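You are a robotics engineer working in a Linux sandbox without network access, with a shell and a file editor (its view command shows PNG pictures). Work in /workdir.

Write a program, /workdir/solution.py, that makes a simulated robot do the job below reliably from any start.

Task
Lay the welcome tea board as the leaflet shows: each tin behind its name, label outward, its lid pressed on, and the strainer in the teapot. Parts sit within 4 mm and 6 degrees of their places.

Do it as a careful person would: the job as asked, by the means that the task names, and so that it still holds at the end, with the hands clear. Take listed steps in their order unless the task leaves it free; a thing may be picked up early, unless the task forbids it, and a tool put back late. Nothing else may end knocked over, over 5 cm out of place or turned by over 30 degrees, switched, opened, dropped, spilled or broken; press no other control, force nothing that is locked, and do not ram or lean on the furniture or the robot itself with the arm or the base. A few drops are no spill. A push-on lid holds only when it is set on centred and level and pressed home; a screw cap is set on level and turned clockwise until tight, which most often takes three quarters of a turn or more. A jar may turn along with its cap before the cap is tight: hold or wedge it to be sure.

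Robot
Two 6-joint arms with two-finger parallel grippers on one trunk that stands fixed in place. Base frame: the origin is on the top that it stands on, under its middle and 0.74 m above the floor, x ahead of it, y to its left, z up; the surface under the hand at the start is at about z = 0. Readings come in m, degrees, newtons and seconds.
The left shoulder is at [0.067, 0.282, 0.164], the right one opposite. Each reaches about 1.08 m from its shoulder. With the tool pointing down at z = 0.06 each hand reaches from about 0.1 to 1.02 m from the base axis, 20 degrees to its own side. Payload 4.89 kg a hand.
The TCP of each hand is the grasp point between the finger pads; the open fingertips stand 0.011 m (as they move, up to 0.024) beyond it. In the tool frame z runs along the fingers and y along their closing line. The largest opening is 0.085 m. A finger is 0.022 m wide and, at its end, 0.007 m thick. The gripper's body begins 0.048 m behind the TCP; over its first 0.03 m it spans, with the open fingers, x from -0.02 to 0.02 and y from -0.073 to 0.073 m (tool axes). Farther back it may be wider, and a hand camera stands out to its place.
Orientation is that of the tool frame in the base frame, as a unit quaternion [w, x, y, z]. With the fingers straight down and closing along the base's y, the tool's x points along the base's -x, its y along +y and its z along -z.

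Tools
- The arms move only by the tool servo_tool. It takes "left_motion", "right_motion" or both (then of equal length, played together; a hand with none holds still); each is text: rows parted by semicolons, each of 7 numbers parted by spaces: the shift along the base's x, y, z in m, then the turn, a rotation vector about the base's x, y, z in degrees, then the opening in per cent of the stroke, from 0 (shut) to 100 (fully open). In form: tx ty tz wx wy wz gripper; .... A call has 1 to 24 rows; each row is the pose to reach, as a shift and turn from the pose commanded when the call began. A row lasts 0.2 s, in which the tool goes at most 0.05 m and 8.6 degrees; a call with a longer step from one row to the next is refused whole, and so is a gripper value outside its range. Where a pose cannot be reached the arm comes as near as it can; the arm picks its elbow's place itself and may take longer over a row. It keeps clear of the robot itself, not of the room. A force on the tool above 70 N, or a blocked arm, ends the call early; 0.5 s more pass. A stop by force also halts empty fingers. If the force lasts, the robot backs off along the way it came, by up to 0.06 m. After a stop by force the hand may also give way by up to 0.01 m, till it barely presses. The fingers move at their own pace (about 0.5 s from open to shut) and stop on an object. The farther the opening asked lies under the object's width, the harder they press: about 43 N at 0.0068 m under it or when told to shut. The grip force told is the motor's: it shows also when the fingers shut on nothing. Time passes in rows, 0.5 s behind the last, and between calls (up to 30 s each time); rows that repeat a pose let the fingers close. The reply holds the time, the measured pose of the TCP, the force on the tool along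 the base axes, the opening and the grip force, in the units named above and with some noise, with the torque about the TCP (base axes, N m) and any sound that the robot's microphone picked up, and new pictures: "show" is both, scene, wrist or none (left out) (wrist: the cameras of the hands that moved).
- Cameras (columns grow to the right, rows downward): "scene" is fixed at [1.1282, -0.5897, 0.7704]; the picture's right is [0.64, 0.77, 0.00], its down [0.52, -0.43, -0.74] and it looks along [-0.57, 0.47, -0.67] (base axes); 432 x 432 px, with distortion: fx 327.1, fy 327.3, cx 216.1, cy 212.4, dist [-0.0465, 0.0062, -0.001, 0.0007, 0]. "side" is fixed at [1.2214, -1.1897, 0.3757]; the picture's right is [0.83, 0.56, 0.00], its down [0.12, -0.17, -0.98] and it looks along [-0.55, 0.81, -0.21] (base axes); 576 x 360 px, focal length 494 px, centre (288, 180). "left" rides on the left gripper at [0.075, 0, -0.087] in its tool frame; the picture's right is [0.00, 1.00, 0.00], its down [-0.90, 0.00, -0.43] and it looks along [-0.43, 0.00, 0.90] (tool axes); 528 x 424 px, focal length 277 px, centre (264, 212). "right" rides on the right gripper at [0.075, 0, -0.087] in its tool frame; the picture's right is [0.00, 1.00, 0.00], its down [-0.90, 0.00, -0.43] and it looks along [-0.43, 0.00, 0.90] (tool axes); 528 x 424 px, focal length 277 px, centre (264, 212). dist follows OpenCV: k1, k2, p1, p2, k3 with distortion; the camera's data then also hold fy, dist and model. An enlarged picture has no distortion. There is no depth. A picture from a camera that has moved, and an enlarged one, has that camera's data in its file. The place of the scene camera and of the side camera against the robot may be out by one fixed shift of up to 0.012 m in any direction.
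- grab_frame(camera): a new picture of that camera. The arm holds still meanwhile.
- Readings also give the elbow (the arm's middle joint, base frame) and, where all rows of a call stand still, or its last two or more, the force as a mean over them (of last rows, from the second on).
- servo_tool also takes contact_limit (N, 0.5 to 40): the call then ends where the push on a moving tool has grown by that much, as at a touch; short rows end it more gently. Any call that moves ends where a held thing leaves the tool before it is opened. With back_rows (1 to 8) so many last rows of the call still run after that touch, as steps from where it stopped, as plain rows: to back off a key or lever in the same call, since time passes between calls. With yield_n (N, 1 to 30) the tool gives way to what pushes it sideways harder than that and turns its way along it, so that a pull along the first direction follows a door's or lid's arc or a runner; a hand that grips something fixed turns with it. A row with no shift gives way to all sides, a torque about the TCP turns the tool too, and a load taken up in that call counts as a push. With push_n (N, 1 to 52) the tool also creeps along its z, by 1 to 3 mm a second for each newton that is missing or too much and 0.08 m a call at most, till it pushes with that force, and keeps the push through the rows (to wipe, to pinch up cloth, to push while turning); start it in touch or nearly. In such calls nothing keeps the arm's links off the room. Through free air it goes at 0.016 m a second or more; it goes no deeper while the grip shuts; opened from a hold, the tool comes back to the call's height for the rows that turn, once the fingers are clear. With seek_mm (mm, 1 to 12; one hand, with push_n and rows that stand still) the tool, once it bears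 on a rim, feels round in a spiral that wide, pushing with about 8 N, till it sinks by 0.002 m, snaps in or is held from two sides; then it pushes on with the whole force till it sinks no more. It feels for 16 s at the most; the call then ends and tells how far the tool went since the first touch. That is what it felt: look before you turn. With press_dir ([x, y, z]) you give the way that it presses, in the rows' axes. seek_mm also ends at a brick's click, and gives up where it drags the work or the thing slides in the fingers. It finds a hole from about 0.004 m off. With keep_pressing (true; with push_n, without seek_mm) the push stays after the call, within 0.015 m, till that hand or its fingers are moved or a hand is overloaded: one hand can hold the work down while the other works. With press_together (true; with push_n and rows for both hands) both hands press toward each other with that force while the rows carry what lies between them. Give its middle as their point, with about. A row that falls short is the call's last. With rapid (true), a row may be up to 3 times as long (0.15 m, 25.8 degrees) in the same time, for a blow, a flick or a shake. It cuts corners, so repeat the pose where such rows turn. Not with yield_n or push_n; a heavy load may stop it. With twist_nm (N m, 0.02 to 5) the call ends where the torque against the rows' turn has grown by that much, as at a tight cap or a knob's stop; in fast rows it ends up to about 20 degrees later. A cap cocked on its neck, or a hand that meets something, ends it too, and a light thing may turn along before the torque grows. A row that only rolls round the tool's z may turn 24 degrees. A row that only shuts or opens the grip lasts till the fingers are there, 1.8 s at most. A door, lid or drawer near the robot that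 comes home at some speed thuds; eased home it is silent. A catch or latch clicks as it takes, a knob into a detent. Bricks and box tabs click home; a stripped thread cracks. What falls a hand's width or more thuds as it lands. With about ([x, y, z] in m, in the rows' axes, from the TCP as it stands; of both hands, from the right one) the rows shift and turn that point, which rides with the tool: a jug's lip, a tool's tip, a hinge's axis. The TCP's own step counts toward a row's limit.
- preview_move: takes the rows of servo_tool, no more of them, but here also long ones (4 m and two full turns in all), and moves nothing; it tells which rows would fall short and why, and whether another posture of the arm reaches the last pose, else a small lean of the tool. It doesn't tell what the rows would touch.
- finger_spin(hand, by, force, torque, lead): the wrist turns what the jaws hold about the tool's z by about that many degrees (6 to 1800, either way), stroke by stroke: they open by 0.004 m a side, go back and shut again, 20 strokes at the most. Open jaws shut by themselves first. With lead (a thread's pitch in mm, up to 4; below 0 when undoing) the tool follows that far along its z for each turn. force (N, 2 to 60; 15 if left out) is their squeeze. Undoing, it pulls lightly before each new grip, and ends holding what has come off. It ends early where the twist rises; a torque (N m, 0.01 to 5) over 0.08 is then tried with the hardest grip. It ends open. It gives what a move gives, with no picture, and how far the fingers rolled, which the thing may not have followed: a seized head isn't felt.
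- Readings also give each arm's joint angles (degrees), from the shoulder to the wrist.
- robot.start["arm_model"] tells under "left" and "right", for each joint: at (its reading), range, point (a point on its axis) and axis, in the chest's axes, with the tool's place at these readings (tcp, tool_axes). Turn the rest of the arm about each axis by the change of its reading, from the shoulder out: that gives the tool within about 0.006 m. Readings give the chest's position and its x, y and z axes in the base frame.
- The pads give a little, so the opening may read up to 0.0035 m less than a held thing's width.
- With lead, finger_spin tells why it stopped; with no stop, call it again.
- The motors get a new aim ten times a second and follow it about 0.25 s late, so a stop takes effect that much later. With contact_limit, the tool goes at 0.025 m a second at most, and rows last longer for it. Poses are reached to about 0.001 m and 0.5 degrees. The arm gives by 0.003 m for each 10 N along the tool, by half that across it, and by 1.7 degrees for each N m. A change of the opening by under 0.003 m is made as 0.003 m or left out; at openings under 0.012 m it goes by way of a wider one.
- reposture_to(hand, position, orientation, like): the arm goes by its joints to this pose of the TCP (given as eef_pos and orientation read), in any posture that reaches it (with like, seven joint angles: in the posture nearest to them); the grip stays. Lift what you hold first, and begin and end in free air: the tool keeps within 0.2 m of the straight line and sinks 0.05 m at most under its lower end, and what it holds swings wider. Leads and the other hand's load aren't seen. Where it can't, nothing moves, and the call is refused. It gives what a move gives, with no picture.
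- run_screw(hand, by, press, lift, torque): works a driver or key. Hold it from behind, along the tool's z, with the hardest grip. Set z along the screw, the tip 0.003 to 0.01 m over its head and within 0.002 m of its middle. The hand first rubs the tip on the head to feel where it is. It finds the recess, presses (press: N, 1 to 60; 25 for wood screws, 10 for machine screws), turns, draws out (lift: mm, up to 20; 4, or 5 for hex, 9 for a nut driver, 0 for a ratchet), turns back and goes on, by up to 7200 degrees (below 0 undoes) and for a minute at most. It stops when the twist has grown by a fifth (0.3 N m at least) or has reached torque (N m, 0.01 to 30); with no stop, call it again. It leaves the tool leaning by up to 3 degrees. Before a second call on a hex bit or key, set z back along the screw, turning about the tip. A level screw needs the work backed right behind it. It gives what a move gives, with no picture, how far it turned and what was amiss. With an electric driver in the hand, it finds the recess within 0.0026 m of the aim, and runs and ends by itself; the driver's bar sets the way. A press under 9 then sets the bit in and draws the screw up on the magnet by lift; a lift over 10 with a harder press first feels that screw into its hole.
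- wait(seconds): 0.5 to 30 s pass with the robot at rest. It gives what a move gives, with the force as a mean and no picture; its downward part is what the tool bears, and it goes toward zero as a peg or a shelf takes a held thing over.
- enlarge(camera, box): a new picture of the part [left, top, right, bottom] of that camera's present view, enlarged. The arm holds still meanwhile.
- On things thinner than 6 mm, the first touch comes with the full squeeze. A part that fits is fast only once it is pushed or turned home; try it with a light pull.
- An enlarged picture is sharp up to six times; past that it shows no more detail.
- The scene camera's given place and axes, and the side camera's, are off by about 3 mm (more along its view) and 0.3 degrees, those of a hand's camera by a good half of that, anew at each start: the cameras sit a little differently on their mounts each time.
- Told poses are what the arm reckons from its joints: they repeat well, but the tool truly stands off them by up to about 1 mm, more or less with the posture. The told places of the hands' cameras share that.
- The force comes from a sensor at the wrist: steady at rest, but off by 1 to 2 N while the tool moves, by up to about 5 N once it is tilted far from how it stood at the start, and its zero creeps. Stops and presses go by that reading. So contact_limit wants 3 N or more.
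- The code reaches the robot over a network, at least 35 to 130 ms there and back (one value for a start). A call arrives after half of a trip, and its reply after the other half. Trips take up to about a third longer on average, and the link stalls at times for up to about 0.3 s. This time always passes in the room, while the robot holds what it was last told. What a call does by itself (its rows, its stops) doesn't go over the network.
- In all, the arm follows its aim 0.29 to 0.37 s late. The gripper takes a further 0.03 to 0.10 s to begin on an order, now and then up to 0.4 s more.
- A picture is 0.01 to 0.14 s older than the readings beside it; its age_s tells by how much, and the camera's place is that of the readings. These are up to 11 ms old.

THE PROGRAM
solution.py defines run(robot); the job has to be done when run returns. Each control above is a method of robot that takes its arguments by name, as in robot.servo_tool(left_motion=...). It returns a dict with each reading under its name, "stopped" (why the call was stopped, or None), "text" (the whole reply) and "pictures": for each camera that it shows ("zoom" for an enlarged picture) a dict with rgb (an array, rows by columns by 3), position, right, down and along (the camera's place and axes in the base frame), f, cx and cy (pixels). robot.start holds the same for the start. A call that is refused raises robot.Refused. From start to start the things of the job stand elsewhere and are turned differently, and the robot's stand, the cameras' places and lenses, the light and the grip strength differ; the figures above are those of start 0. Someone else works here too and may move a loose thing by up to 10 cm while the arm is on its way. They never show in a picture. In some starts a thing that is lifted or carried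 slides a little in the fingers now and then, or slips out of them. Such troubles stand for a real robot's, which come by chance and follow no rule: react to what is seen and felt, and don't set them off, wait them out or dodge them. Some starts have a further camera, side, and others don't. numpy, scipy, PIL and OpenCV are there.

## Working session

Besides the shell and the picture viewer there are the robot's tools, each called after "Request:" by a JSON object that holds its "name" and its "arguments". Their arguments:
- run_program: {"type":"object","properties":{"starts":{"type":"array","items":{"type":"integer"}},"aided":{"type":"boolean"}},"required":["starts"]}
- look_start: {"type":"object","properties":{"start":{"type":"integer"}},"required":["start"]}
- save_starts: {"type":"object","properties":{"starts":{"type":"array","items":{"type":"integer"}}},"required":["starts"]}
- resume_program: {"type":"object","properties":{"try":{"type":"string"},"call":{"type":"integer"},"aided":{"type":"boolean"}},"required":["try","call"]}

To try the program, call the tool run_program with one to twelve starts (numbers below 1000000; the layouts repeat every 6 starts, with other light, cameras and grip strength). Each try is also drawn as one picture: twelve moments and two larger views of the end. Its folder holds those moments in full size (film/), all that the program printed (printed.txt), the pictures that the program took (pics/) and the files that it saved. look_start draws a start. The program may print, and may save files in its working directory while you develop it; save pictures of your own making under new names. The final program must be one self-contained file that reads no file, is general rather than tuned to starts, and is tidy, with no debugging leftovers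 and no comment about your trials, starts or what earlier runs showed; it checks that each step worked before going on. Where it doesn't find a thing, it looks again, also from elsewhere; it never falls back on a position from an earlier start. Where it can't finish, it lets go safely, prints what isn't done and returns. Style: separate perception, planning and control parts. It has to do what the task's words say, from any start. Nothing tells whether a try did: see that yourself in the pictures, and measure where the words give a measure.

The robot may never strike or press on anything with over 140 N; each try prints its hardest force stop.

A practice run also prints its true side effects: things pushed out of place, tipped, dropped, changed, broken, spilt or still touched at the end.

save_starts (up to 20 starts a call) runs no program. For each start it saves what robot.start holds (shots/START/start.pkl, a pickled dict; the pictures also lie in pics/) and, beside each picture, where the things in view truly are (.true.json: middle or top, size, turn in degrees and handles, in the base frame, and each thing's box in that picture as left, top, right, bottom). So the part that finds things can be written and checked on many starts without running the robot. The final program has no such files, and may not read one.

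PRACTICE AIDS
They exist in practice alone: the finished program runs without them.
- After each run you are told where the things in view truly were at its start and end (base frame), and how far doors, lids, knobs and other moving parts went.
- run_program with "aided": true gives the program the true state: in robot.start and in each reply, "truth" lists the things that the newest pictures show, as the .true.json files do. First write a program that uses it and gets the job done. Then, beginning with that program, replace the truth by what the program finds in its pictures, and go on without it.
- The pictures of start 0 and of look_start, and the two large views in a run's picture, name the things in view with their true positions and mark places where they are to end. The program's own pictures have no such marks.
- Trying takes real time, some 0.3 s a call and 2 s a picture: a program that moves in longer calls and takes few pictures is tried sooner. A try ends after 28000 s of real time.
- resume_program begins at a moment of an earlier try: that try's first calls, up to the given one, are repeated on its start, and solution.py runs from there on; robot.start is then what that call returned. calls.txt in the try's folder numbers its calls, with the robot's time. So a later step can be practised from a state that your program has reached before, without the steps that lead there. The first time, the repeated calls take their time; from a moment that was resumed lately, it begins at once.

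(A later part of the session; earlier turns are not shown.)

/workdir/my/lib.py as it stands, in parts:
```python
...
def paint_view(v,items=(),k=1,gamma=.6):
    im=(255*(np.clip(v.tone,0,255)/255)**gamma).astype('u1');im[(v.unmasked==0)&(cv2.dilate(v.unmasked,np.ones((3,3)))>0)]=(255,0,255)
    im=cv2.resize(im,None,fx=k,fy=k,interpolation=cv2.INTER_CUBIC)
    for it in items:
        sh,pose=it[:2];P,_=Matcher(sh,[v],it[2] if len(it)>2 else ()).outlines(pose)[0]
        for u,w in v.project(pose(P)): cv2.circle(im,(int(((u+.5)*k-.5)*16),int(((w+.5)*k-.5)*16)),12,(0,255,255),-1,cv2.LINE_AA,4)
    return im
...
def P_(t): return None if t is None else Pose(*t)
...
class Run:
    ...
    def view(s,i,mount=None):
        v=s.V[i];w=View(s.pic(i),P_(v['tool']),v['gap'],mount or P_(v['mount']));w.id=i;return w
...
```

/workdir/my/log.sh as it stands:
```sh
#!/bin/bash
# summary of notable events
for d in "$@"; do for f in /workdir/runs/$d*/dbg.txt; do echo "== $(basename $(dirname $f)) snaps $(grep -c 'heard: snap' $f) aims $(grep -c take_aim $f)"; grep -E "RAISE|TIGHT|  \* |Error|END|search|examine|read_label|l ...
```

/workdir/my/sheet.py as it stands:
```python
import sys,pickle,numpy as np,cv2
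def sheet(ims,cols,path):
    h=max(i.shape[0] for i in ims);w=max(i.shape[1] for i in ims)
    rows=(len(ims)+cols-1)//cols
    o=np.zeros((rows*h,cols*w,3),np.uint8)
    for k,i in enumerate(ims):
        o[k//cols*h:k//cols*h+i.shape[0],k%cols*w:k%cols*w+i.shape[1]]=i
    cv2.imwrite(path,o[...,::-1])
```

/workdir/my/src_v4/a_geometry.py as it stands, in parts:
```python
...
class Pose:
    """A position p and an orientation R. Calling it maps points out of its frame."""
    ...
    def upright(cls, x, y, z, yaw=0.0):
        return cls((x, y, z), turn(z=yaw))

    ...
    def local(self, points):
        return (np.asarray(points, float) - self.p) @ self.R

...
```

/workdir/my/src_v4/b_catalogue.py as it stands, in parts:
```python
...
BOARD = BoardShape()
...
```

Request:
{"name": "run_program", "arguments": {"starts": [51,52,53,54,55,56,57,58,59,60,61,62]}}

```text
start 51: the program ran to its end; ended at 815 s after 493 calls; force stops 0; side effects: none; picture: runs/024_start51/film.png
truly, at the start (base frame, m): bamboo tea board middle [0.491, -0.087, 0.027], turned 93.0 degrees; small water bottle middle [0.382, -0.53, 0.076], turned 92.0 degrees; small water bottle middle [0.376, -0.374, 0.076], turned 92.0 degrees; sencha tea tin middle [0.411, 0.353, 0.041], turned 92.0 degrees; breakfast tea tin middle [0.416, 0.197, 0.041], turned 92.0 degrees; jasmine tea tin middle [0.414, 0.275, 0.041], turned 92.0 degrees; teapot middle [0.516, -0.449, 0.047], turned 92.0 degrees; tea strainer middle [0.411, -0.451, 0.032], turned 92.0 degrees; teapot lid middle [0.608, -0.517, 0.022], turned 92.0 degrees; tea cup middle [0.498, 0.199, 0.032], turned 92.0 degrees; tea cup middle [0.495, 0.279, 0.032], turned 92.0 degrees; sugar jar middle [0.493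, 0.358, 0.029], turned 92.0 degrees; sugar jar lid middle [0.573, 0.318, 0.022], turned 92.0 degrees; sugar spoon middle [0.602, -0.44, 0.064], turned 92.0 degrees; sugar spoon middle [0.6, -0.376, 0.064], turned 92.0 degrees; tin lid middle [0.647, 0.208, 0.013], turned -178.0 degrees
truly, at the end (base frame, m): bamboo tea board middle [0.491, -0.087, 0.027], turned 93.0 degrees; small water bottle middle [0.419, -0.245, 0.08], turned 92.0 degrees; small water bottle middle [0.414, -0.165, 0.08], turned 92.0 degrees; sencha tea tin middle [0.41, -0.071, 0.045], turned 93.0 degrees; breakfast tea tin middle [0.407, -0.001, 0.045], turned 93.0 degrees; jasmine tea tin middle [0.403, 0.07, 0.045], turned 93.0 degrees; teapot middle [0.556, -0.196, 0.051], turned 93.0 degrees; tea strainer middle [0.556, -0.193, 0.076], turned 87.0 degrees; teapot lid middle [0.557, -0.193, 0.11], turned 92.0 degrees; tea cup middle [0.567, -0.058, 0.036], turned 92.0 degrees; tea cup middle [0.563, 0.009, 0.036], turned 97.0 degrees; sugar jar middle [0.561, 0.077, 0.033], turned 92.0 degrees; sugar jar lid middle [0.561, 0.077, 0.065], turned 92.0 degrees; sugar spoon middle [0.497, -0.032, 0.08], turned 93.0 degrees; sugar spoon middle [0.495, 0.039, 0.08], turned 93.0 degrees; tin lid middle [0.41, -0.071, 0.077], turned -178.0 degrees
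trouble: the cup is not where it was
the tea board is laid

start 52: the program ran to its end; ended at 730 s after 433 calls; force stops 0; side effects: none; picture: runs/024_start52/film.png
truly, at the start (base frame, m): bamboo tea board middle [0.495, -0.074, 0.027], turned 84.0 degrees; small water bottle middle [0.406, -0.498, 0.076], turned 90.0 degrees; small water bottle middle [0.406, -0.342, 0.076], turned 90.0 degrees; sencha tea tin middle [0.374, 0.365, 0.041], turned 100.0 degrees; breakfast tea tin middle [0.4, 0.211, 0.041], turned 100.0 degrees; jasmine tea tin middle [0.387, 0.288, 0.041], turned 100.0 degrees; teapot middle [0.543, -0.423, 0.047], turned 90.0 degrees; tea strainer middle [0.438, -0.42, 0.032], turned 90.0 degrees; teapot lid middle [0.633, -0.495, 0.022], turned 90.0 degrees; tea cup middle [0.481, 0.224, 0.032], turned 100.0 degrees; tea cup middle [0.468, 0.303, 0.032], turned 100.0 degrees; sugar jar middle [0.454, 0.381, 0.029], turned 100.0 degrees; sugar jar lid middle [0.54, 0.352, 0.022], turned 100.0 degrees; sugar spoon middle [0.629, -0.418, 0.064], turned 90.0 degrees; sugar spoon middle [0.63, -0.354, 0.064], turned 90.0 degrees; tin lid middle [0.627, 0.253, 0.013], turned -170.0 degrees
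truly, at the end (base frame, m): bamboo tea board middle [0.495, -0.074, 0.027], turned 84.0 degrees; small water bottle middle [0.4, -0.22, 0.08], turned 90.0 degrees; small water bottle middle [0.409, -0.14, 0.08], turned 90.0 degrees; sencha tea tin middle [0.417, -0.046, 0.045], turned 84.0 degrees; breakfast tea tin middle [0.425, 0.023, 0.045], turned 84.0 degrees; jasmine tea tin middle [0.431, 0.093, 0.045], turned 84.0 degrees; teapot middle [0.544, -0.191, 0.051], turned 85.0 degrees; tea strainer middle [0.544, -0.188, 0.076], turned 89.0 degrees; teapot lid middle [0.544, -0.188, 0.11], turned 91.0 degrees; tea cup middle [0.575, -0.057, 0.036], turned 104.0 degrees; tea cup middle [0.582, 0.01, 0.036], turned 100.0 degrees; sugar jar middle [0.589, 0.077, 0.033], turned 103.0 degrees; sugar jar lid middle [0.589, 0.077, 0.065], turned 100.0 degrees; sugar spoon middle [0.513, -0.02, 0.08], turned 84.0 degrees; sugar spoon middle [0.52, 0.049, 0.08], turned 84.0 degrees; tin lid middle [0.417, -0.046, 0.077], turned -158.0 degrees
the tea board is laid

start 53: the program ran to its end; ended at 787 s after 447 calls; force stops 0; side effects: none; picture: runs/024_start53/film.png
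truly, at the start (base frame, m): bamboo tea board middle [0.486, -0.08, 0.027], turned 92.0 degrees; small water bottle middle [0.407, -0.506, 0.076], turned 86.0 degrees; small water bottle middle [0.417, -0.351, 0.076], turned 86.0 degrees; sencha tea tin middle [0.406, 0.367, 0.041], turned 90.0 degrees; breakfast tea tin middle [0.406, 0.211, 0.041], turned 90.0 degrees; jasmine tea tin middle [0.406, 0.289, 0.041], turned 90.0 degrees; teapot middle [0.549, -0.44, 0.047], turned 86.0 degrees; tea strainer middle [0.444, -0.431, 0.032], turned 86.0 degrees; teapot lid middle [0.634, -0.517, 0.022], turned 86.0 degrees; tea cup middle [0.488, 0.21, 0.032], turned 90.0 degrees; tea cup middle [0.488, 0.291, 0.032], turned 90.0 degrees; sugar jar middle [0.488, 0.37, 0.029], turned 90.0 degrees; sugar jar lid middle [0.567, 0.327, 0.022], turned 90.0 degrees; sugar spoon middle [0.635, -0.44, 0.064], turned 86.0 degrees; sugar spoon middle [0.64, -0.376, 0.064], turned 86.0 degrees; tin lid middle [0.637, 0.215, 0.013], turned -180.0 degrees
truly, at the end (base frame, m): bamboo tea board middle [0.486, -0.08, 0.027], turned 92.0 degrees; small water bottle middle [0.412, -0.238, 0.08], turned 86.0 degrees; small water bottle middle [0.409, -0.158, 0.08], turned 86.0 degrees; sencha tea tin middle [0.406, -0.063, 0.045], turned 92.0 degrees; breakfast tea tin middle [0.402, 0.007, 0.045], turned 92.0 degrees; jasmine tea tin middle [0.401, 0.077, 0.045], turned 92.0 degrees; teapot middle [0.551, -0.19, 0.051], turned 92.0 degrees; tea strainer middle [0.551, -0.187, 0.076], turned 85.0 degrees; teapot lid middle [0.551, -0.188, 0.11], turned 86.0 degrees; tea cup middle [0.563, -0.052, 0.036], turned 90.0 degrees; tea cup middle [0.561, 0.015, 0.036], turned 91.0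 degrees; sugar jar middle [0.558, 0.083, 0.033], turned 75.0 degrees; sugar jar lid middle [0.558, 0.082, 0.065], turned 90.0 degrees; sugar spoon middle [0.497, -0.025, 0.08], turned 92.0 degrees; sugar spoon middle [0.49, 0.046, 0.08], turned 92.0 degrees; tin lid middle [0.406, -0.063, 0.077], turned 179.0 degrees
the tea board is laid

start 54: the program ran to its end; ended at 829 s after 470 calls; force stops 0; side effects: none; picture: runs/024_start54/film.png
truly, at the start (base frame, m): bamboo tea board middle [0.494, -0.08, 0.027], turned 85.0 degrees; small water bottle middle [0.373, -0.503, 0.076], turned 84.0 degrees; small water bottle middle [0.389, -0.348, 0.076], turned 84.0 degrees; sencha tea tin middle [0.377, 0.391, 0.041], turned 89.0 degrees; breakfast tea tin middle [0.374, 0.235, 0.041], turned 89.0 degrees; jasmine tea tin middle [0.375, 0.313, 0.041], turned 89.0 degrees; teapot middle [0.517, -0.442, 0.047], turned 84.0 degrees; tea strainer middle [0.413, -0.429, 0.032], turned 84.0 degrees; teapot lid middle [0.599, -0.523, 0.022], turned 84.0 degrees; tea cup middle [0.456, 0.233, 0.032], turned 89.0 degrees; tea cup middle [0.457, 0.314, 0.032], turned 89.0 degrees; sugar jar middle [0.459, 0.393, 0.029], turned 89.0 degrees; sugar jar lid middle [0.537, 0.348, 0.022], turned 89.0 degrees; sugar spoon middle [0.604, -0.446, 0.064], turned 84.0 degrees; sugar spoon middle [0.611, -0.382, 0.064], turned 84.0 degrees; tin lid middle [0.605, 0.235, 0.013], turned 179.0 degrees
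truly, at the end (base frame, m): bamboo tea board middle [0.494, -0.08, 0.027], turned 85.0 degrees; small water bottle middle [0.4, -0.227, 0.08], turned 68.0 degrees; small water bottle middle [0.408, -0.148, 0.08], turned 83.0 degrees; sencha tea tin middle [0.415, -0.053, 0.045], turned 85.0 degrees; breakfast tea tin middle [0.421, 0.016, 0.045], turned 85.0 degrees; jasmine tea tin middle [0.428, 0.085, 0.045], turned 85.0 degrees; teapot middle [0.544, -0.196, 0.051], turned 85.0 degrees; tea strainer middle [0.544, -0.194, 0.076], turned 84.0 degrees; teapot lid middle [0.544, -0.194, 0.11], turned 83.0 degrees; tea cup middle [0.573, -0.062, 0.036], turned 88.0 degrees; tea cup middle [0.579, 0.005, 0.036], turned 89.0 degrees; sugar jar middle [0.584, 0.073, 0.033], turned 74.0 degrees; sugar jar lid middle [0.585, 0.073, 0.065], turned 89.0 degrees; sugar spoon middle [0.507, -0.027, 0.08], turned 85.0 degrees; sugar spoon middle [0.514, 0.044, 0.08], turned 85.0 degrees; tin lid middle [0.415, -0.053, 0.077], turned 178.0 degrees
trouble: the breakfast tin slipped out of the fingers
the tea board is laid

start 55: the program ran to its end; ended at 774 s after 458 calls; force stops 0; side effects: none; picture: runs/024_start55/film.png
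truly, at the start (base frame, m): bamboo tea board middle [0.424, -0.077, 0.027], turned 91.0 degrees; small water bottle middle [0.369, -0.512, 0.076], turned 82.0 degrees; small water bottle middle [0.391, -0.358, 0.076], turned 82.0 degrees; sencha tea tin middle [0.395, 0.389, 0.041], turned 83.0 degrees; breakfast tea tin middle [0.376, 0.234, 0.041], turned 83.0 degrees; jasmine tea tin middle [0.385, 0.312, 0.041], turned 83.0 degrees; teapot middle [0.515, -0.457, 0.047], turned 82.0 degrees; tea strainer middle [0.412, -0.44, 0.032], turned 82.0 degrees; teapot lid middle [0.594, -0.54, 0.022], turned 82.0 degrees; tea cup middle [0.457, 0.223, 0.032], turned 83.0 degrees; tea cup middle [0.467, 0.304, 0.032], turned 83.0 degrees; sugar jar middle [0.476, 0.382, 0.029], turned 83.0 degrees; sugar jar lid middle [0.55, 0.33, 0.022], turned 83.0 degrees; sugar spoon middle [0.602, -0.464, 0.064], turned 82.0 degrees; sugar spoon middle [0.611, -0.4, 0.064], turned 82.0 degrees; tin lid middle [0.606, 0.211, 0.013], turned 173.0 degrees
truly, at the end (base frame, m): bamboo tea board middle [0.424, -0.077, 0.027], turned 91.0 degrees; small water bottle middle [0.345, -0.233, 0.08], turned 84.0 degrees; small water bottle middle [0.345, -0.154, 0.08], turned 82.0 degrees; sencha tea tin middle [0.345, -0.059, 0.045], turned 91.0 degrees; breakfast tea tin middle [0.343, 0.011, 0.045], turned 91.0 degrees; jasmine tea tin middle [0.343, 0.081, 0.045], turned 91.0 degrees; teapot middle [0.486, -0.188, 0.051], turned 90.0 degrees; tea strainer middle [0.486, -0.186, 0.076], turned 83.0 degrees; teapot lid middle [0.486, -0.186, 0.11], turned 82.0 degrees; tea cup middle [0.501, -0.051, 0.036], turned 82.0 degrees; tea cup middle [0.501, 0.016, 0.036], turned 83.0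 degrees; sugar jar middle [0.5, 0.084, 0.033], turned 84.0 degrees; sugar jar lid middle [0.501, 0.084, 0.065], turned 83.0 degrees; sugar spoon middle [0.432, -0.022, 0.08], turned 91.0 degrees; sugar spoon middle [0.435, 0.048, 0.08], turned 91.0 degrees; tin lid middle [0.345, -0.059, 0.077], turned 175.0 degrees
trouble: the bottle slipped out of the fingers
the tea board is laid

start 56: the program ran to its end; ended at 797 s after 450 calls; force stops 0; side effects: none; picture: runs/024_start56/film.png
truly, at the start (base frame, m): bamboo tea board middle [0.466, -0.071, 0.027], turned 94.0 degrees; small water bottle middle [0.404, -0.53, 0.076], turned 93.0 degrees; small water bottle middle [0.396, -0.374, 0.076], turned 93.0 degrees; sencha tea tin middle [0.409, 0.379, 0.041], turned 85.0 degrees; breakfast tea tin middle [0.396, 0.223, 0.041], turned 85.0 degrees; jasmine tea tin middle [0.402, 0.301, 0.041], turned 85.0 degrees; teapot middle [0.537, -0.447, 0.047], turned 93.0 degrees; tea strainer middle [0.432, -0.45, 0.032], turned 93.0 degrees; teapot lid middle [0.631, -0.514, 0.022], turned 93.0 degrees; tea cup middle [0.478, 0.216, 0.032], turned 85.0 degrees; tea cup middle [0.484, 0.296, 0.032], turned 85.0 degrees; sugar jar middle [0.491, 0.375, 0.029], turned 85.0 degrees; sugar jar lid middle [0.566, 0.326, 0.022], turned 85.0 degrees; sugar spoon middle [0.623, -0.437, 0.064], turned 93.0 degrees; sugar spoon middle [0.62, -0.373, 0.064], turned 93.0 degrees; tin lid middle [0.626, 0.208, 0.013], turned 175.0 degrees
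truly, at the end (base frame, m): bamboo tea board middle [0.466, -0.071, 0.027], turned 94.0 degrees; small water bottle middle [0.397, -0.232, 0.08], turned 93.0 degrees; small water bottle middle [0.392, -0.152, 0.08], turned 93.0 degrees; sencha tea tin middle [0.385, -0.058, 0.045], turned 94.0 degrees; breakfast tea tin middle [0.379, 0.012, 0.045], turned 94.0 degrees; jasmine tea tin middle [0.375, 0.082, 0.045], turned 94.0 degrees; teapot middle [0.533, -0.178, 0.051], turned 95.0 degrees; tea strainer middle [0.532, -0.176, 0.076], turned 93.0 degrees; teapot lid middle [0.532, -0.176, 0.11], turned 93.0 degrees; tea cup middle [0.542, -0.04, 0.036], turned 85.0 degrees; tea cup middle [0.536, 0.026, 0.036], turned 85.0 degrees; sugar jar middle [0.532, 0.093, 0.033], turned 86.0 degrees; sugar jar lid middle [0.531, 0.093, 0.065], turned 85.0 degrees; sugar spoon middle [0.471, -0.016, 0.08], turned 94.0 degrees; sugar spoon middle [0.466, 0.055, 0.08], turned 94.0 degrees; tin lid middle [0.385, -0.058, 0.077], turned 178.0 degrees
trouble: the tin lid is not where it was
the tea board is laid

start 57: the program ran to its end; ended at 816 s after 500 calls; force stops 0; side effects: none; picture: runs/024_start57/film.png
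truly, at the start (base frame, m): bamboo tea board middle [0.491, -0.087, 0.027], turned 93.0 degrees; small water bottle middle [0.382, -0.53, 0.076], turned 92.0 degrees; small water bottle middle [0.376, -0.374, 0.076], turned 92.0 degrees; sencha tea tin middle [0.411, 0.353, 0.041], turned 92.0 degrees; breakfast tea tin middle [0.416, 0.197, 0.041], turned 92.0 degrees; jasmine tea tin middle [0.414, 0.275, 0.041], turned 92.0 degrees; teapot middle [0.516, -0.449, 0.047], turned 92.0 degrees; tea strainer middle [0.411, -0.451, 0.032], turned 92.0 degrees; teapot lid middle [0.608, -0.517, 0.022], turned 92.0 degrees; tea cup middle [0.498, 0.198, 0.032], turned 92.0 degrees; tea cup middle [0.496, 0.279, 0.032], turned 92.0 degrees; sugar jar middle [0.493, 0.358, 0.029], turned 92.0 degrees; sugar jar lid middle [0.573, 0.318, 0.022], turned 92.0 degrees; sugar spoon middle [0.602, -0.441, 0.064], turned 92.0 degrees; sugar spoon middle [0.599, -0.377, 0.064], turned 92.0 degrees; tin lid middle [0.647, 0.208, 0.013], turned -178.0 degrees
truly, at the end (base frame, m): bamboo tea board middle [0.491, -0.087, 0.027], turned 93.0 degrees; small water bottle middle [0.419, -0.245, 0.08], turned 93.0 degrees; small water bottle middle [0.414, -0.166, 0.08], turned 92.0 degrees; sencha tea tin middle [0.41, -0.07, 0.045], turned 93.0 degrees; breakfast tea tin middle [0.406, -0.001, 0.045], turned 93.0 degrees; jasmine tea tin middle [0.404, 0.07, 0.045], turned 93.0 degrees; teapot middle [0.555, -0.195, 0.051], turned 93.0 degrees; tea strainer middle [0.555, -0.193, 0.076], turned 87.0 degrees; teapot lid middle [0.555, -0.193, 0.11], turned 92.0 degrees; tea cup middle [0.568, -0.059, 0.036], turned 92.0 degrees; tea cup middle [0.563, 0.009, 0.036], turned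 92.0 degrees; sugar jar middle [0.561, 0.076, 0.033], turned 92.0 degrees; sugar jar lid middle [0.562, 0.076, 0.065], turned 91.0 degrees; sugar spoon middle [0.497, -0.032, 0.08], turned 93.0 degrees; sugar spoon middle [0.493, 0.039, 0.08], turned 92.0 degrees; tin lid middle [0.41, -0.07, 0.077], turned 173.0 degrees
trouble: the sencha tin slipped out of the fingers
trouble: the teapot slipped out of the fingers
the tea board is laid

start 58: the program ran to its end; ended at 749 s after 456 calls; force stops 0; side effects: none; picture: runs/024_start58/film.png
truly, at the start (base frame, m): bamboo tea board middle [0.495, -0.074, 0.027], turned 84.0 degrees; small water bottle middle [0.406, -0.498, 0.076], turned 90.0 degrees; small water bottle middle [0.406, -0.342, 0.076], turned 90.0 degrees; sencha tea tin middle [0.374, 0.365, 0.041], turned 100.0 degrees; breakfast tea tin middle [0.4, 0.211, 0.041], turned 100.0 degrees; jasmine tea tin middle [0.387, 0.288, 0.041], turned 100.0 degrees; teapot middle [0.543, -0.423, 0.047], turned 90.0 degrees; tea strainer middle [0.438, -0.42, 0.032], turned 90.0 degrees; teapot lid middle [0.633, -0.495, 0.022], turned 90.0 degrees; tea cup middle [0.481, 0.224, 0.032], turned 100.0 degrees; tea cup middle [0.468, 0.303, 0.032], turned 100.0 degrees; sugar jar middle [0.454, 0.381, 0.029], turned 100.0 degrees; sugar jar lid middle [0.54, 0.352, 0.022], turned 100.0 degrees; sugar spoon middle [0.629, -0.418, 0.064], turned 90.0 degrees; sugar spoon middle [0.63, -0.354, 0.064], turned 90.0 degrees; tin lid middle [0.627, 0.253, 0.013], turned -170.0 degrees
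truly, at the end (base frame, m): bamboo tea board middle [0.495, -0.074, 0.027], turned 84.0 degrees; small water bottle middle [0.399, -0.22, 0.08], turned 90.0 degrees; small water bottle middle [0.407, -0.14, 0.08], turned 90.0 degrees; sencha tea tin middle [0.417, -0.045, 0.045], turned 85.0 degrees; breakfast tea tin middle [0.424, 0.024, 0.045], turned 84.0 degrees; jasmine tea tin middle [0.432, 0.093, 0.045], turned 84.0 degrees; teapot middle [0.545, -0.191, 0.051], turned 85.0 degrees; tea strainer middle [0.545, -0.188, 0.076], turned 95.0 degrees; teapot lid middle [0.545, -0.187, 0.11], turned 90.0 degrees; tea cup middle [0.574, -0.056, 0.036], turned 100.0 degrees; tea cup middle [0.582, 0.01, 0.036], turned 105.0 degrees; sugar jar middle [0.589, 0.077, 0.033], turned 100.0 degrees; sugar jar lid middle [0.589, 0.077, 0.065], turned 105.0 degrees; sugar spoon middle [0.51, -0.021, 0.08], turned 84.0 degrees; sugar spoon middle [0.516, 0.05, 0.08], turned 84.0 degrees; tin lid middle [0.417, -0.045, 0.077], turned -172.0 degrees
the tea board is laid

start 59: the program ran to its end; ended at 756 s after 434 calls; force stops 0; side effects: none; picture: runs/024_start59/film.png
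truly, at the start (base frame, m): bamboo tea board middle [0.486, -0.08, 0.027], turned 92.0 degrees; small water bottle middle [0.407, -0.506, 0.076], turned 86.0 degrees; small water bottle middle [0.417, -0.351, 0.076], turned 86.0 degrees; sencha tea tin middle [0.406, 0.367, 0.041], turned 90.0 degrees; breakfast tea tin middle [0.406, 0.211, 0.041], turned 90.0 degrees; jasmine tea tin middle [0.406, 0.289, 0.041], turned 90.0 degrees; teapot middle [0.549, -0.44, 0.047], turned 86.0 degrees; tea strainer middle [0.444, -0.431, 0.032], turned 86.0 degrees; teapot lid middle [0.634, -0.517, 0.022], turned 86.0 degrees; tea cup middle [0.488, 0.21, 0.032], turned 90.0 degrees; tea cup middle [0.488, 0.291, 0.032], turned 90.0 degrees; sugar jar middle [0.488, 0.37, 0.029], turned 90.0 degrees; sugar jar lid middle [0.567, 0.327, 0.022], turned 90.0 degrees; sugar spoon middle [0.635, -0.44, 0.064], turned 86.0 degrees; sugar spoon middle [0.64, -0.376, 0.064], turned 86.0 degrees; tin lid middle [0.637, 0.215, 0.013], turned -180.0 degrees
truly, at the end (base frame, m): bamboo tea board middle [0.486, -0.08, 0.027], turned 92.0 degrees; small water bottle middle [0.412, -0.237, 0.08], turned 71.0 degrees; small water bottle middle [0.41, -0.157, 0.08], turned 86.0 degrees; sencha tea tin middle [0.405, -0.063, 0.045], turned 92.0 degrees; breakfast tea tin middle [0.402, 0.007, 0.045], turned 93.0 degrees; jasmine tea tin middle [0.4, 0.077, 0.045], turned 92.0 degrees; teapot middle [0.55, -0.189, 0.051], turned 92.0 degrees; tea strainer middle [0.549, -0.186, 0.076], turned 85.0 degrees; teapot lid middle [0.549, -0.187, 0.11], turned 86.0 degrees; tea cup middle [0.563, -0.052, 0.036], turned 90.0 degrees; tea cup middle [0.56, 0.016, 0.036], turned 90.0 degrees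; sugar jar middle [0.558, 0.083, 0.033], turned 75.0 degrees; sugar jar lid middle [0.558, 0.083, 0.065], turned 90.0 degrees; sugar spoon middle [0.497, -0.025, 0.08], turned 92.0 degrees; sugar spoon middle [0.49, 0.045, 0.08], turned 92.0 degrees; tin lid middle [0.405, -0.063, 0.077], turned -180.0 degrees
the tea board is laid

start 60: the program ran to its end; ended at 748 s after 444 calls; force stops 0; side effects: none; picture: runs/024_start60/film.png
truly, at the start (base frame, m): bamboo tea board middle [0.494, -0.08, 0.027], turned 85.0 degrees; small water bottle middle [0.373, -0.503, 0.076], turned 84.0 degrees; small water bottle middle [0.389, -0.348, 0.076], turned 84.0 degrees; sencha tea tin middle [0.377, 0.391, 0.041], turned 89.0 degrees; breakfast tea tin middle [0.374, 0.235, 0.041], turned 89.0 degrees; jasmine tea tin middle [0.375, 0.313, 0.041], turned 89.0 degrees; teapot middle [0.517, -0.442, 0.047], turned 84.0 degrees; tea strainer middle [0.413, -0.429, 0.032], turned 84.0 degrees; teapot lid middle [0.599, -0.523, 0.022], turned 84.0 degrees; tea cup middle [0.456, 0.233, 0.032], turned 89.0 degrees; tea cup middle [0.457, 0.314, 0.032], turned 89.0 degrees; sugar jar middle [0.459, 0.393, 0.029], turned 89.0 degrees; sugar jar lid middle [0.537, 0.348, 0.022], turned 89.0 degrees; sugar spoon middle [0.604, -0.446, 0.064], turned 84.0 degrees; sugar spoon middle [0.611, -0.382, 0.064], turned 84.0 degrees; tin lid middle [0.605, 0.235, 0.013], turned 179.0 degrees
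truly, at the end (base frame, m): bamboo tea board middle [0.494, -0.08, 0.027], turned 85.0 degrees; small water bottle middle [0.402, -0.227, 0.08], turned 84.0 degrees; small water bottle middle [0.408, -0.148, 0.08], turned 84.0 degrees; sencha tea tin middle [0.416, -0.054, 0.045], turned 85.0 degrees; breakfast tea tin middle [0.421, 0.016, 0.045], turned 85.0 degrees; jasmine tea tin middle [0.428, 0.086, 0.045], turned 85.0 degrees; teapot middle [0.544, -0.197, 0.051], turned 85.0 degrees; tea strainer middle [0.544, -0.194, 0.076], turned 84.0 degrees; teapot lid middle [0.543, -0.194, 0.11], turned 84.0 degrees; tea cup middle [0.573, -0.062, 0.036], turned 88.0 degrees; tea cup middle [0.579, 0.005, 0.036], turned 89.0 degrees; sugar jar middle [0.585, 0.072, 0.033], turned 74.0 degrees; sugar jar lid middle [0.585, 0.072, 0.065], turned 89.0 degrees; sugar spoon middle [0.507, -0.026, 0.08], turned 85.0 degrees; sugar spoon middle [0.517, 0.044, 0.08], turned 85.0 degrees; tin lid middle [0.416, -0.054, 0.077], turned 179.0 degrees
the tea board is laid

start 61: the program ran to its end; ended at 756 s after 438 calls; force stops 0; side effects: none; picture: runs/024_start61/film.png
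truly, at the start (base frame, m): bamboo tea board middle [0.424, -0.077, 0.027], turned 91.0 degrees; small water bottle middle [0.369, -0.512, 0.076], turned 82.0 degrees; small water bottle middle [0.391, -0.358, 0.076], turned 82.0 degrees; sencha tea tin middle [0.395, 0.389, 0.041], turned 83.0 degrees; breakfast tea tin middle [0.376, 0.234, 0.041], turned 83.0 degrees; jasmine tea tin middle [0.385, 0.312, 0.041], turned 83.0 degrees; teapot middle [0.515, -0.457, 0.047], turned 82.0 degrees; tea strainer middle [0.412, -0.44, 0.032], turned 82.0 degrees; teapot lid middle [0.594, -0.54, 0.022], turned 82.0 degrees; tea cup middle [0.457, 0.223, 0.032], turned 83.0 degrees; tea cup middle [0.467, 0.304, 0.032], turned 83.0 degrees; sugar jar middle [0.476, 0.382, 0.029], turned 83.0 degrees; sugar jar lid middle [0.55, 0.33, 0.022], turned 83.0 degrees; sugar spoon middle [0.602, -0.464, 0.064], turned 82.0 degrees; sugar spoon middle [0.611, -0.4, 0.064], turned 82.0 degrees; tin lid middle [0.606, 0.211, 0.013], turned 173.0 degrees
truly, at the end (base frame, m): bamboo tea board middle [0.424, -0.077, 0.027], turned 91.0 degrees; small water bottle middle [0.346, -0.233, 0.08], turned 82.0 degrees; small water bottle middle [0.346, -0.154, 0.08], turned 82.0 degrees; sencha tea tin middle [0.344, -0.058, 0.045], turned 91.0 degrees; breakfast tea tin middle [0.344, 0.012, 0.045], turned 91.0 degrees; jasmine tea tin middle [0.342, 0.081, 0.045], turned 91.0 degrees; teapot middle [0.486, -0.188, 0.051], turned 90.0 degrees; tea strainer middle [0.485, -0.185, 0.076], turned 82.0 degrees; teapot lid middle [0.486, -0.185, 0.11], turned 82.0 degrees; tea cup middle [0.502, -0.051, 0.036], turned 82.0 degrees; tea cup middle [0.501, 0.016, 0.036], turned 83.0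 degrees; sugar jar middle [0.5, 0.084, 0.033], turned 84.0 degrees; sugar jar lid middle [0.501, 0.083, 0.065], turned 82.0 degrees; sugar spoon middle [0.432, -0.022, 0.08], turned 91.0 degrees; sugar spoon middle [0.431, 0.047, 0.08], turned 91.0 degrees; tin lid middle [0.344, -0.058, 0.077], turned 171.0 degrees
the tea board is laid

start 62: the program ran to its end; ended at 739 s after 433 calls; force stops 0; side effects: none; picture: runs/024_start62/film.png
truly, at the start (base frame, m): bamboo tea board middle [0.466, -0.071, 0.027], turned 94.0 degrees; small water bottle middle [0.404, -0.53, 0.076], turned 93.0 degrees; small water bottle middle [0.396, -0.374, 0.076], turned 93.0 degrees; sencha tea tin middle [0.409, 0.379, 0.041], turned 85.0 degrees; breakfast tea tin middle [0.396, 0.223, 0.041], turned 85.0 degrees; jasmine tea tin middle [0.402, 0.301, 0.041], turned 85.0 degrees; teapot middle [0.537, -0.447, 0.047], turned 93.0 degrees; tea strainer middle [0.432, -0.45, 0.032], turned 93.0 degrees; teapot lid middle [0.631, -0.514, 0.022], turned 93.0 degrees; tea cup middle [0.478, 0.216, 0.032], turned 85.0 degrees; tea cup middle [0.484, 0.296, 0.032], turned 85.0 degrees; sugar jar middle [0.491, 0.375, 0.029], turned 85.0 degrees; sugar jar lid middle [0.566, 0.326, 0.022], turned 85.0 degrees; sugar spoon middle [0.623, -0.437, 0.064], turned 93.0 degrees; sugar spoon middle [0.62, -0.373, 0.064], turned 93.0 degrees; tin lid middle [0.626, 0.208, 0.013], turned 175.0 degrees
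truly, at the end (base frame, m): bamboo tea board middle [0.466, -0.071, 0.027], turned 94.0 degrees; small water bottle middle [0.398, -0.231, 0.08], turned 93.0 degrees; small water bottle middle [0.392, -0.152, 0.08], turned 93.0 degrees; sencha tea tin middle [0.385, -0.058, 0.045], turned 94.0 degrees; breakfast tea tin middle [0.38, 0.012, 0.045], turned 94.0 degrees; jasmine tea tin middle [0.375, 0.082, 0.045], turned 94.0 degrees; teapot middle [0.534, -0.18, 0.051], turned 94.0 degrees; tea strainer middle [0.534, -0.177, 0.076], turned 92.0 degrees; teapot lid middle [0.533, -0.178, 0.11], turned 94.0 degrees; tea cup middle [0.541, -0.041, 0.036], turned 85.0 degrees; tea cup middle [0.536, 0.026, 0.036], turned 86.0 degrees; sugar jar middle [0.532, 0.094, 0.033], turned 86.0 degrees; sugar jar lid middle [0.533, 0.093, 0.065], turned 85.0 degrees; sugar spoon middle [0.473, -0.016, 0.08], turned 94.0 degrees; sugar spoon middle [0.465, 0.055, 0.08], turned 94.0 degrees; tin lid middle [0.385, -0.058, 0.077], turned 178.0 degrees
the tea board is laid
```

```bash
cd /workdir; ls runs/024_start53 runs/024_start53/film; ls runs/024_start53/pics | head -5; my/log.sh 024 | grep -v TIGHT | cut -c1-130
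```

```text
runs/024_start53:
calls.txt
dbg.pkl
dbg.txt
film
film.png
pics
printed.txt
solution.py

runs/024_start53/film:
00_0s.png
01_34s.png
02_63s.png
03_109s.png
04_140s.png
05_198s.png
06_246s.png
07_343s.png
08_432s.png
09_594s.png
10_697s.png
11_787s.png
000_left.json
000_left.png
000_right.json
000_right.png
000_scene.json
== 024_start51 snaps 3 aims 24
161 release tin lid short 3.4
186 release tin lid short 3.2
214 release tin lid short 2.3
295 lose cup
295 RAISE the cup is not where it was
297 search cup
301 examine cup
472 release spoon short -9.2
493 END cpu 43
== 024_start52 snaps 3 aims 17
152 release tin lid short 3.0
181 release tin lid short 3.0
208 release tin lid short 3.1
389 release spoon short -4.7
433 END cpu 40
== 024_start53 snaps 3 aims 17
121 release breakfast tin short 3.5
166 release tin lid short 3.8
193 release tin lid short 2.8
221 release tin lid short 3.2
426 release spoon short 7.6
447 END cpu 45
== 024_start54 snaps 3 aims 18
111   * stopped in row 12 (left hand): the held thing left the tool; the commanded pose is now the measured one | 
111 RAISE the breakfast tin slipped out of the fingers
111 lose breakfast tin
114 search breakfast tin
118 examine breakfast tin
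192 release tin lid short 3.3
220 release tin lid short 3.0
248 release tin lid short 2.4
470 END cpu 59
== 024_start55 snaps 3 aims 17
64   * stopped in row 4 (right hand): the held thing left the tool; the commanded pose is now the measured one | 
64 RAISE the bottle slipped out of the fingers
64 lose bottle
67 search bottle
71 examine bottle
180 release tin lid short 3.0
208 release tin lid short 2.9
234 release tin lid short 2.9
413 release spoon short -6.2
458 END cpu 47
== 024_start56 snaps 3 aims 17
163 release tin lid short 3.2
176 lose tin lid
176 RAISE the tin lid is not where it was
179 search tin lid
183 examine tin lid
207 release tin lid short 4.0
233 release tin lid short 3.2
429 release spoon short -3.1
450 END cpu 42
== 024_start57 snaps 3 aims 18
88   * stopped in row 20 (left hand): the held thing left the tool; the commanded pose is now the measured one | 
88 RAISE the sencha tin slipped out of the fingers
88 lose sencha tin
91 search sencha tin
96 examine sencha tin
104 read_label sencha tin
201 release tin lid short 3.7
226 release tin lid short 2.6
254 release tin lid short 3.1
275   * stopped in row 4 (right hand): the held thing left the tool; the commanded pose is now the measured one | 
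275 RAISE the teapot slipped out of the fingers
275 lose teapot
278 search teapot
282 examine teapot
458 release spoon short -4.1
500 END cpu 45
== 024_start58 snaps 3 aims 19
159 release tin lid short 2.7
188 release tin lid short 3.5
216 release tin lid short 3.0
456 END cpu 41
== 024_start59 snaps 3 aims 18
160 release tin lid short 2.6
187 release tin lid short 2.6
215 release tin lid short 3.0
393 release spoon short -4.4
413 release spoon short 7.4
434 END cpu 45
== 024_start60 snaps 3 aims 17
162 release tin lid short 3.0
189 release tin lid short 2.9
217 release tin lid short 3.6
423 release spoon short -3.1
444 END cpu 40
== 024_start61 snaps 3 aims 17
160 release tin lid short 2.7
189 release tin lid short 3.1
215 release tin lid short 2.4
244 release teapot short 5.9
438 END cpu 40
== 024_start62 snaps 3 aims 17
155 release tin lid short 3.0
181 release tin lid short 3.0
207 release tin lid short 3.1
388 release spoon short -4.3
433 END cpu 41
```

View /workdir/runs/024_start53/film.png

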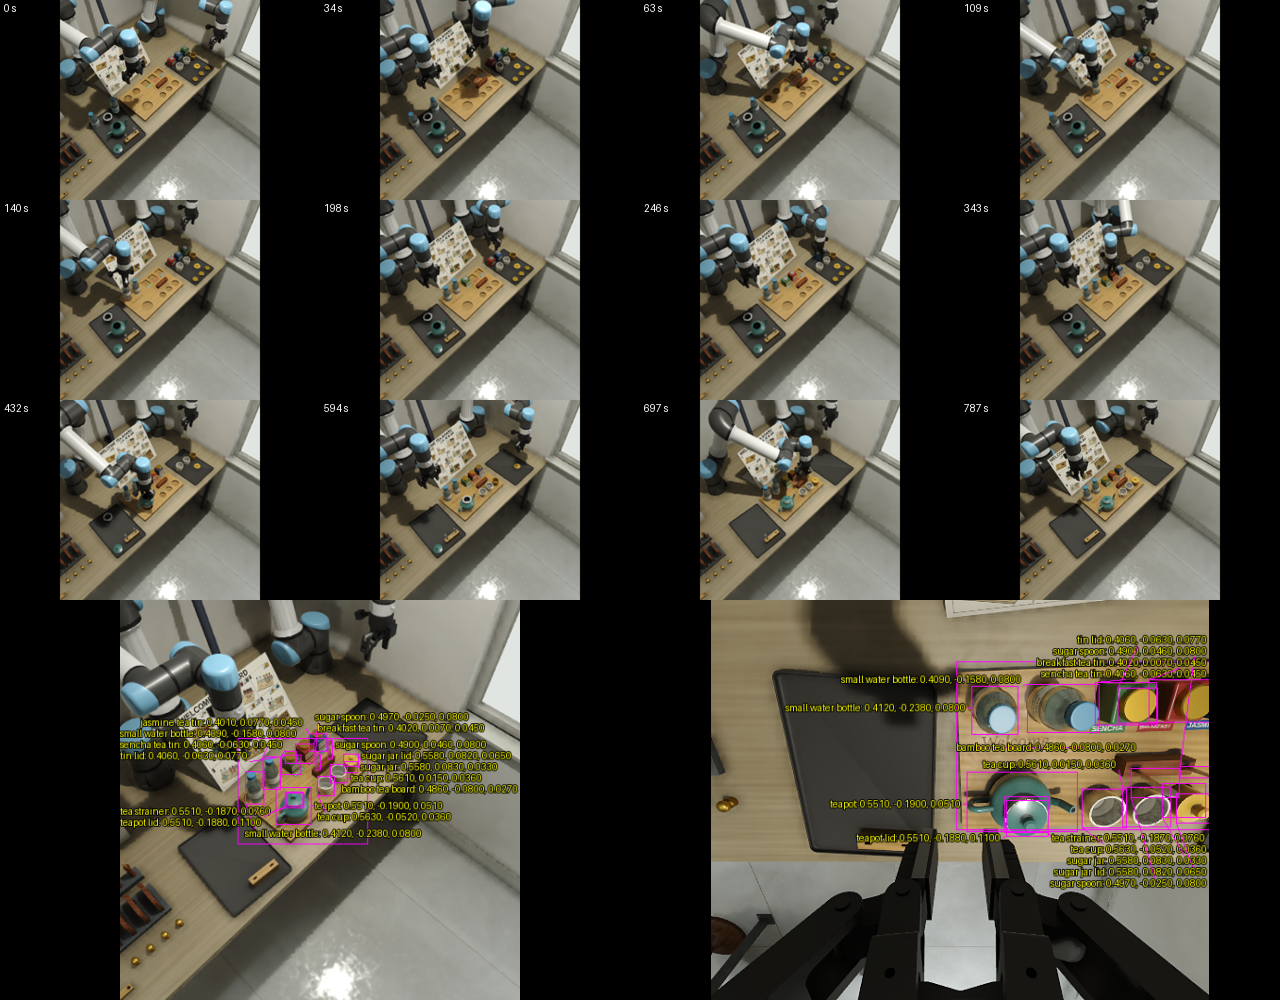

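```bash
cd /workdir; ls shots | tr '\n' ' '; ls shots/0/pics; python3 -c "
import json
d=json.load(open('shots/5/pics/000_scene.true.json'))
T=d if isinstance(d,list) else d.get('things',d)
for t in T:
    if 'spoon' in t['name'] or 'board' in t['name']: print(t)
"
```

```text
0 1 10 11 2 3 4 5 6 7 8 9 000_left.json
000_left.png
000_left.true.json
000_right.json
000_right.png
000_right.true.json
000_scene.json
000_scene.png
000_scene.true.json
000_side.json
000_side.png
000_side.true.json
{'name': 'bamboo tea board', 'centre': [0.486, -0.08, 0.027], 'size': [0.4, 0.25, 0.054], 'yaw': 92.0, 'tilt': 0, 'foot_top_z': [0.0, 0.054], 'box': [133, 158, 271, 270]}
{'name': 'sugar spoon', 'centre': [0.635, -0.44, 0.064], 'size': [0.023, 0.005, 0.112], 'yaw': 86.0, 'tilt': 2, 'foot_top_z': [0.008, 0.12], 'box': [153, 291, 162, 313]}
{'name': 'sugar spoon', 'centre': [0.64, -0.376, 0.064], 'size': [0.023, 0.005, 0.112], 'yaw': 86.0, 'tilt': 2, 'foot_top_z': [0.008, 0.12], 'box': [173, 273, 182, 296]}
```

```bash
cd /workdir/my; cat > t15.py <<'EOF'
from lib import *
for d in sorted(glob.glob('/workdir/runs/01[5-9]*')):
    try: D=pickle.load(open(d+'/dbg.pkl','rb'))
    except Exception: continue
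    B=None;S={}
    for c,T in D.get('truth',[]):
        for t in T:
            if 'board' in t['name']: B=Pose.upright(t['centre'][0]*1e3,t['centre'][1]*1e3,0,t['yaw']-90)
        for t in T:
            if t['name']=='sugar spoon' and B and abs(t['centre'][2]-.08)<.002:
                q=B.local(np.array(t['centre'])*1e3)
                if abs(q[0]-12)<10: S[round(q[1]/70)]=(np.round(q[:2],1).tolist(),t['tilt'],t['yaw']-B.yaw-90,t['foot_top_z'])
    print(os.path.basename(d),*S.values())
EOF
python3 t15.py | cut -c1-170
```

```text
016_start19 ([10.2, 124.8], 1, 0.0, [0.024, 0.136]) ([10.0, 54.8], 2, 0.0, [0.024, 0.136])
016_start20 ([7.7, 124.8], 3, 0.0, [0.024, 0.136]) ([8.9, 55.5], 3, 0.0, [0.024, 0.136])
016_start21 ([9.5, 124.7], 1, 0.0, [0.024, 0.136]) ([7.9, 55.7], 3, 0.0, [0.024, 0.136])
016_start22 ([8.8, 126.6], 2, 0.0, [0.024, 0.136]) ([11.3, 55.5], 1, 0.0, [0.024, 0.136])
016_start23 ([8.4, 124.8], 2, 0.0, [0.024, 0.136]) ([9.0, 55.7], 2, 0.0, [0.024, 0.136])
017_start24 ([8.1, 125.2], 3, 0.0, [0.024, 0.136]) ([8.2, 54.9], 3, 0.0, [0.024, 0.136])
017_start25 ([10.2, 124.8], 2, -1.0, [0.024, 0.136]) ([13.0, 54.8], 2, -1.0, [0.024, 0.136])
017_start26 ([7.7, 124.8], 3, 0.0, [0.024, 0.136]) ([12.9, 55.2], 3, 0.0, [0.024, 0.136])
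017_start27 ([9.5, 124.7], 2, 0.0, [0.024, 0.136]) ([8.9, 55.6], 3, 0.0, [0.024, 0.136])
017_start28 ([7.9, 125.5], 3, 0.0, [0.024, 0.136]) ([10.4, 54.4], 0, 0.0, [0.024, 0.136])
017_start29 ([8.4, 124.8], 3, 0.0, [0.024, 0.136]) ([8.9, 54.7], 2, 0.0, [0.024, 0.136])
017_start30 ([8.1, 125.2], 2, 0.0, [0.024, 0.136]) ([8.2, 54.9], 2, 0.0, [0.024, 0.136])
017_start31 ([9.2, 124.9], 3, 0.0, [0.024, 0.136]) ([10.0, 55.8], 2, -1.0, [0.024, 0.136])
017_start32 ([7.7, 124.8], 3, 0.0, [0.024, 0.136]) ([8.9, 55.5], 2, 0.0, [0.024, 0.136])
017_start33 ([12.6, 125.5], 2, 0.0, [0.024, 0.136]) ([8.9, 54.6], 1, 0.0, [0.024, 0.136])
017_start34 ([8.9, 125.6], 1, 0.0, [0.024, 0.136]) ([10.3, 55.4], 1, 0.0, [0.024, 0.136])
017_start35 ([8.4, 124.8], 2, 0.0, [0.024, 0.136]) ([8.9, 54.7], 2, 0.0, [0.024, 0.136])
018_start25 ([10.2, 123.8], 3, 0.0, [0.024, 0.136]) ([9.9, 53.8], 1, 0.0, [0.024, 0.136])
019_start24
019_start26
019_start27
```

```bash
cd /workdir/my; awk '$1>=368 && $1<=432' ../runs/024_start53/dbg.txt | cut -c1-140; python3 - <<'EOF'
from lib import *
r=Run('024_start53');print([i for i in r.ids if i>368])
EOF
```

```text
368   fit TEAPOT_LID (635.2,-517.3,6.0|1.5,t0.0) d -0.7 -0.2 -0.0 -0.0 -0.0 0.0 s0.65 p0.95
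368 pick_up right teapot lid
371    feel {'contact_limit': 6}  z 45.0 F [-1.1 -0.1  1. ] gap 33.3
372    wait [1.09, -0.78, -0.95] [-0.75, -0.4, 0.6]
374   fit TEAPOT_LID (636.4,-517.5,6.0|1.4,t0.3) d 0.6 -1.2 -0.0 0.0 0.0 -0.0 s0.58 p0.83
375    feel {'contact_limit': 20}  z 60.2 F [-1.  -0.5 -0.3] gap 18.0
376    wait [1.08, -0.75, -0.99] [-0.77, -0.53, -0.47]
378    feel {'contact_limit': 6}  z 169.9 F [-1.2 -0.4  0.1] gap 18.0
378 take_aim right teapot lid
379   fit BOARD (487.6,-79.7,-0.0|2.2,t0.0) d 1.8 0.5 -0.0 -0.0 -0.0 -0.0 s0.70 p1.00
379   fit STRAINER (552.9,-186.9,49.7|1.5,t0.0) d 0.0 0.5 0.0 -0.0 -0.0 -0.0 s0.59 p1.00
380   fit TEAPOT_LID (550.9,-187.4,130.3|1.3,t0.4) d -0.0 0.2 -0.4 0.0 0.0 -0.0 s0.63 p0.58
380   fit TEAPOT_LID (550.6,-187.9,130.7|1.3,t0.3) d -0.2 -0.0 0.4 0.1 0.5 -0.0 s0.68 p0.62
381    feel {'contact_limit': 6}  z 145.7 F [-0.8 -0.7  0.2] gap 18.0
383    feel {'contact_limit': 7} STOP z 133.2 F [-0.4 -1.1  1.8] gap 18.0
383 release teapot lid short -0.1
385 inspect right teapot lid
386   fit BOARD (488.0,-79.7,-0.0|2.2,t0.0) d 0.3 0.0 -0.0 -0.0 -0.0 -0.0 s0.72 p1.00
387   fit TEAPOT_LID (553.0,-187.2,93.6|1.4,t0.0) d -0.2 -0.2 -0.1 -0.0 0.0 -0.0 s0.58 p0.65
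387 advance spoon
387 plan spoon right place (645.2,-376.4,8.0|-3.8,t0.0)>(495.1,45.7,24.0|2.2,t0.0) yaw 86>92 lean 0>0 0.1s
389    feel {'contact_limit': 6}  z 168.5 F [-0.5 -0.8  0.5] gap 21.9
390   fit SPOON_HOLDER (642.5,-408.7,6.0|-3.8,t0.0) d -0.6 -0.4 0.0 -0.0 0.0 -0.0 s0.58 p1.00
390 pick_up right spoon
393    feel {'contact_limit': 6}  z 93.5 F [-0.3 -0.3  0.6] gap 21.9
394    wait [0.96, -0.77, -1.14] [-0.33, -0.63, 0.71]
396    feel {'contact_limit': 20}  z 128.6 F [-0.4 -0.3 -0.1] gap 4.5
397    wait [0.97, -0.8, -1.12] [-0.85, -0.5, -0.14]
400    feel {'contact_limit': 6}  z 190.2 F [-0.4 -0.8  0.5] gap 4.5
400 take_aim right spoon
401   fit BOARD (487.8,-79.7,-0.0|2.2,t0.0) d -0.2 -0.0 -0.0 -0.0 0.0 -0.1 s0.64 p0.89
402   fit SPOON (495.2,45.5,104.6|2.1,t1.3) d 0.0 -1.7 0.0 1.3 -0.0 -0.0 s0.62 p1.00
402   fit SPOON (495.1,45.5,104.6|2.1,t1.3) d 0.0 -0.0 0.0 0.0 -0.0 -0.0 s0.62 p1.00
403    feel {'contact_limit': 6}  z 145.2 F [-0.3 -0.5  0.4] gap 4.5
404    feel {'contact_limit': 7} STOP z 109.6 F [-1.6 -1.3  1.6] gap 4.5
404 release spoon short 0.0
406 inspect right spoon
407   fit BOARD (487.4,-79.8,-0.0|2.2,t0.0) d -0.4 -0.1 -0.0 -0.0 0.0 -0.0 s0.67 p0.89
408   fit SPOON (495.3,46.1,24.0|8.4,t3.9) d -0.6 -0.2 -0.0 1.9 -3.4 6.2 s0.42 p1.00
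408 advance spoon
408 plan spoon right place (640.4,-440.6,8.0|-3.8,t0.0)>(497.3,-24.4,24.0|2.2,t0.0) yaw 86>92 lean 0>0 0.0s
410    feel {'contact_limit': 6}  z 169.4 F [-0.7 -0.6  0.5] gap 22.8
411   fit SPOON_HOLDER (642.5,-408.1,6.0|-3.6,t0.0) d 0.0 0.6 -0.0 -0.0 -0.0 0.2 s0.66 p0.82
411 pick_up right spoon
414    feel {'contact_limit': 6}  z 94.1 F [-1.  -1.   0.8] gap 22.8
415    wait [0.75, -0.85, -0.76] [-1.02, -0.92, 1.05]
417    feel {'contact_limit': 20}  z 129.0 F [-0.9 -0.6 -0.2] gap 4.5
418    wait [0.76, -0.85, -0.75] [-0.85, -0.68, -0.33]
421    feel {'contact_limit': 6}  z 189.6 F [-1.2 -0.6  0.6] gap 4.5
421 take_aim right spoon
422   fit BOARD (487.9,-79.8,-0.0|2.2,t0.0) d 0.4 0.0 -0.0 -0.0 -0.0 0.1 s0.62 p1.00
423   fit SPOON (494.7,-24.3,103.4|2.1,t1.3) d -0.0 0.4 -0.0 1.3 0.0 -0.0 s0.28 p1.00
423   fit SPOON (498.0,-24.2,110.9|2.1,t1.0) d -0.0 -0.4 0.0 -2.3 0.0 0.0 s0.26 p1.00
424    feel {'contact_limit': 6}  z 139.4 F [-0.2 -1.   1.7] gap 4.5
426    feel {'contact_limit': 7} STOP z 110.3 F [-0.3 -0.4  1.7] gap 4.5
426 release spoon short 7.6
428 inspect right spoon
429   fit BOARD (487.7,-79.6,-0.0|2.2,t0.0) d -0.1 0.2 -0.0 0.0 -0.0 0.0 s0.59 p1.00
430   fit SPOON (497.4,-23.1,24.1|-2.7,t4.4) d 0.7 -0.2 -0.0 3.7 2.5 -4.8 s0.44 p1.00
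430 review
430 find_board right
432   fit BOARD (488.1,-79.6,-0.0|2.2,t0.0) d 0.2 0.4 -0.0 -0.0 0.0 -0.2 s0.67 p0.97
432   fit BOARD (488.1,-79.6,-0.0|2.2,t0.0) d 0.3 -0.0 -0.0 -0.0 0.0 -0.0 s0.67 p0.97
[374, 379, 380, 386, 387, 390, 401, 402, 407, 408, 411, 422, 423, 429, 430, 432, 434, 437, 445]
```

```bash
cd /workdir/my; python3 - <<'EOF'
from lib import *
r=Run('024_start53');ims=[]
B=[P_(f['pose']) for f in r.D['fits'] if f['shape']=='BOARD' and f['call']==407][0]
for i in (408,402):
    v=r.view(i);ims+= [paint_view(v,[],1.2),paint_view(v,[(BOARD,B)],1.2)]
sheet(ims,2,'z.png')
EOF
```

```text
(no output)
```

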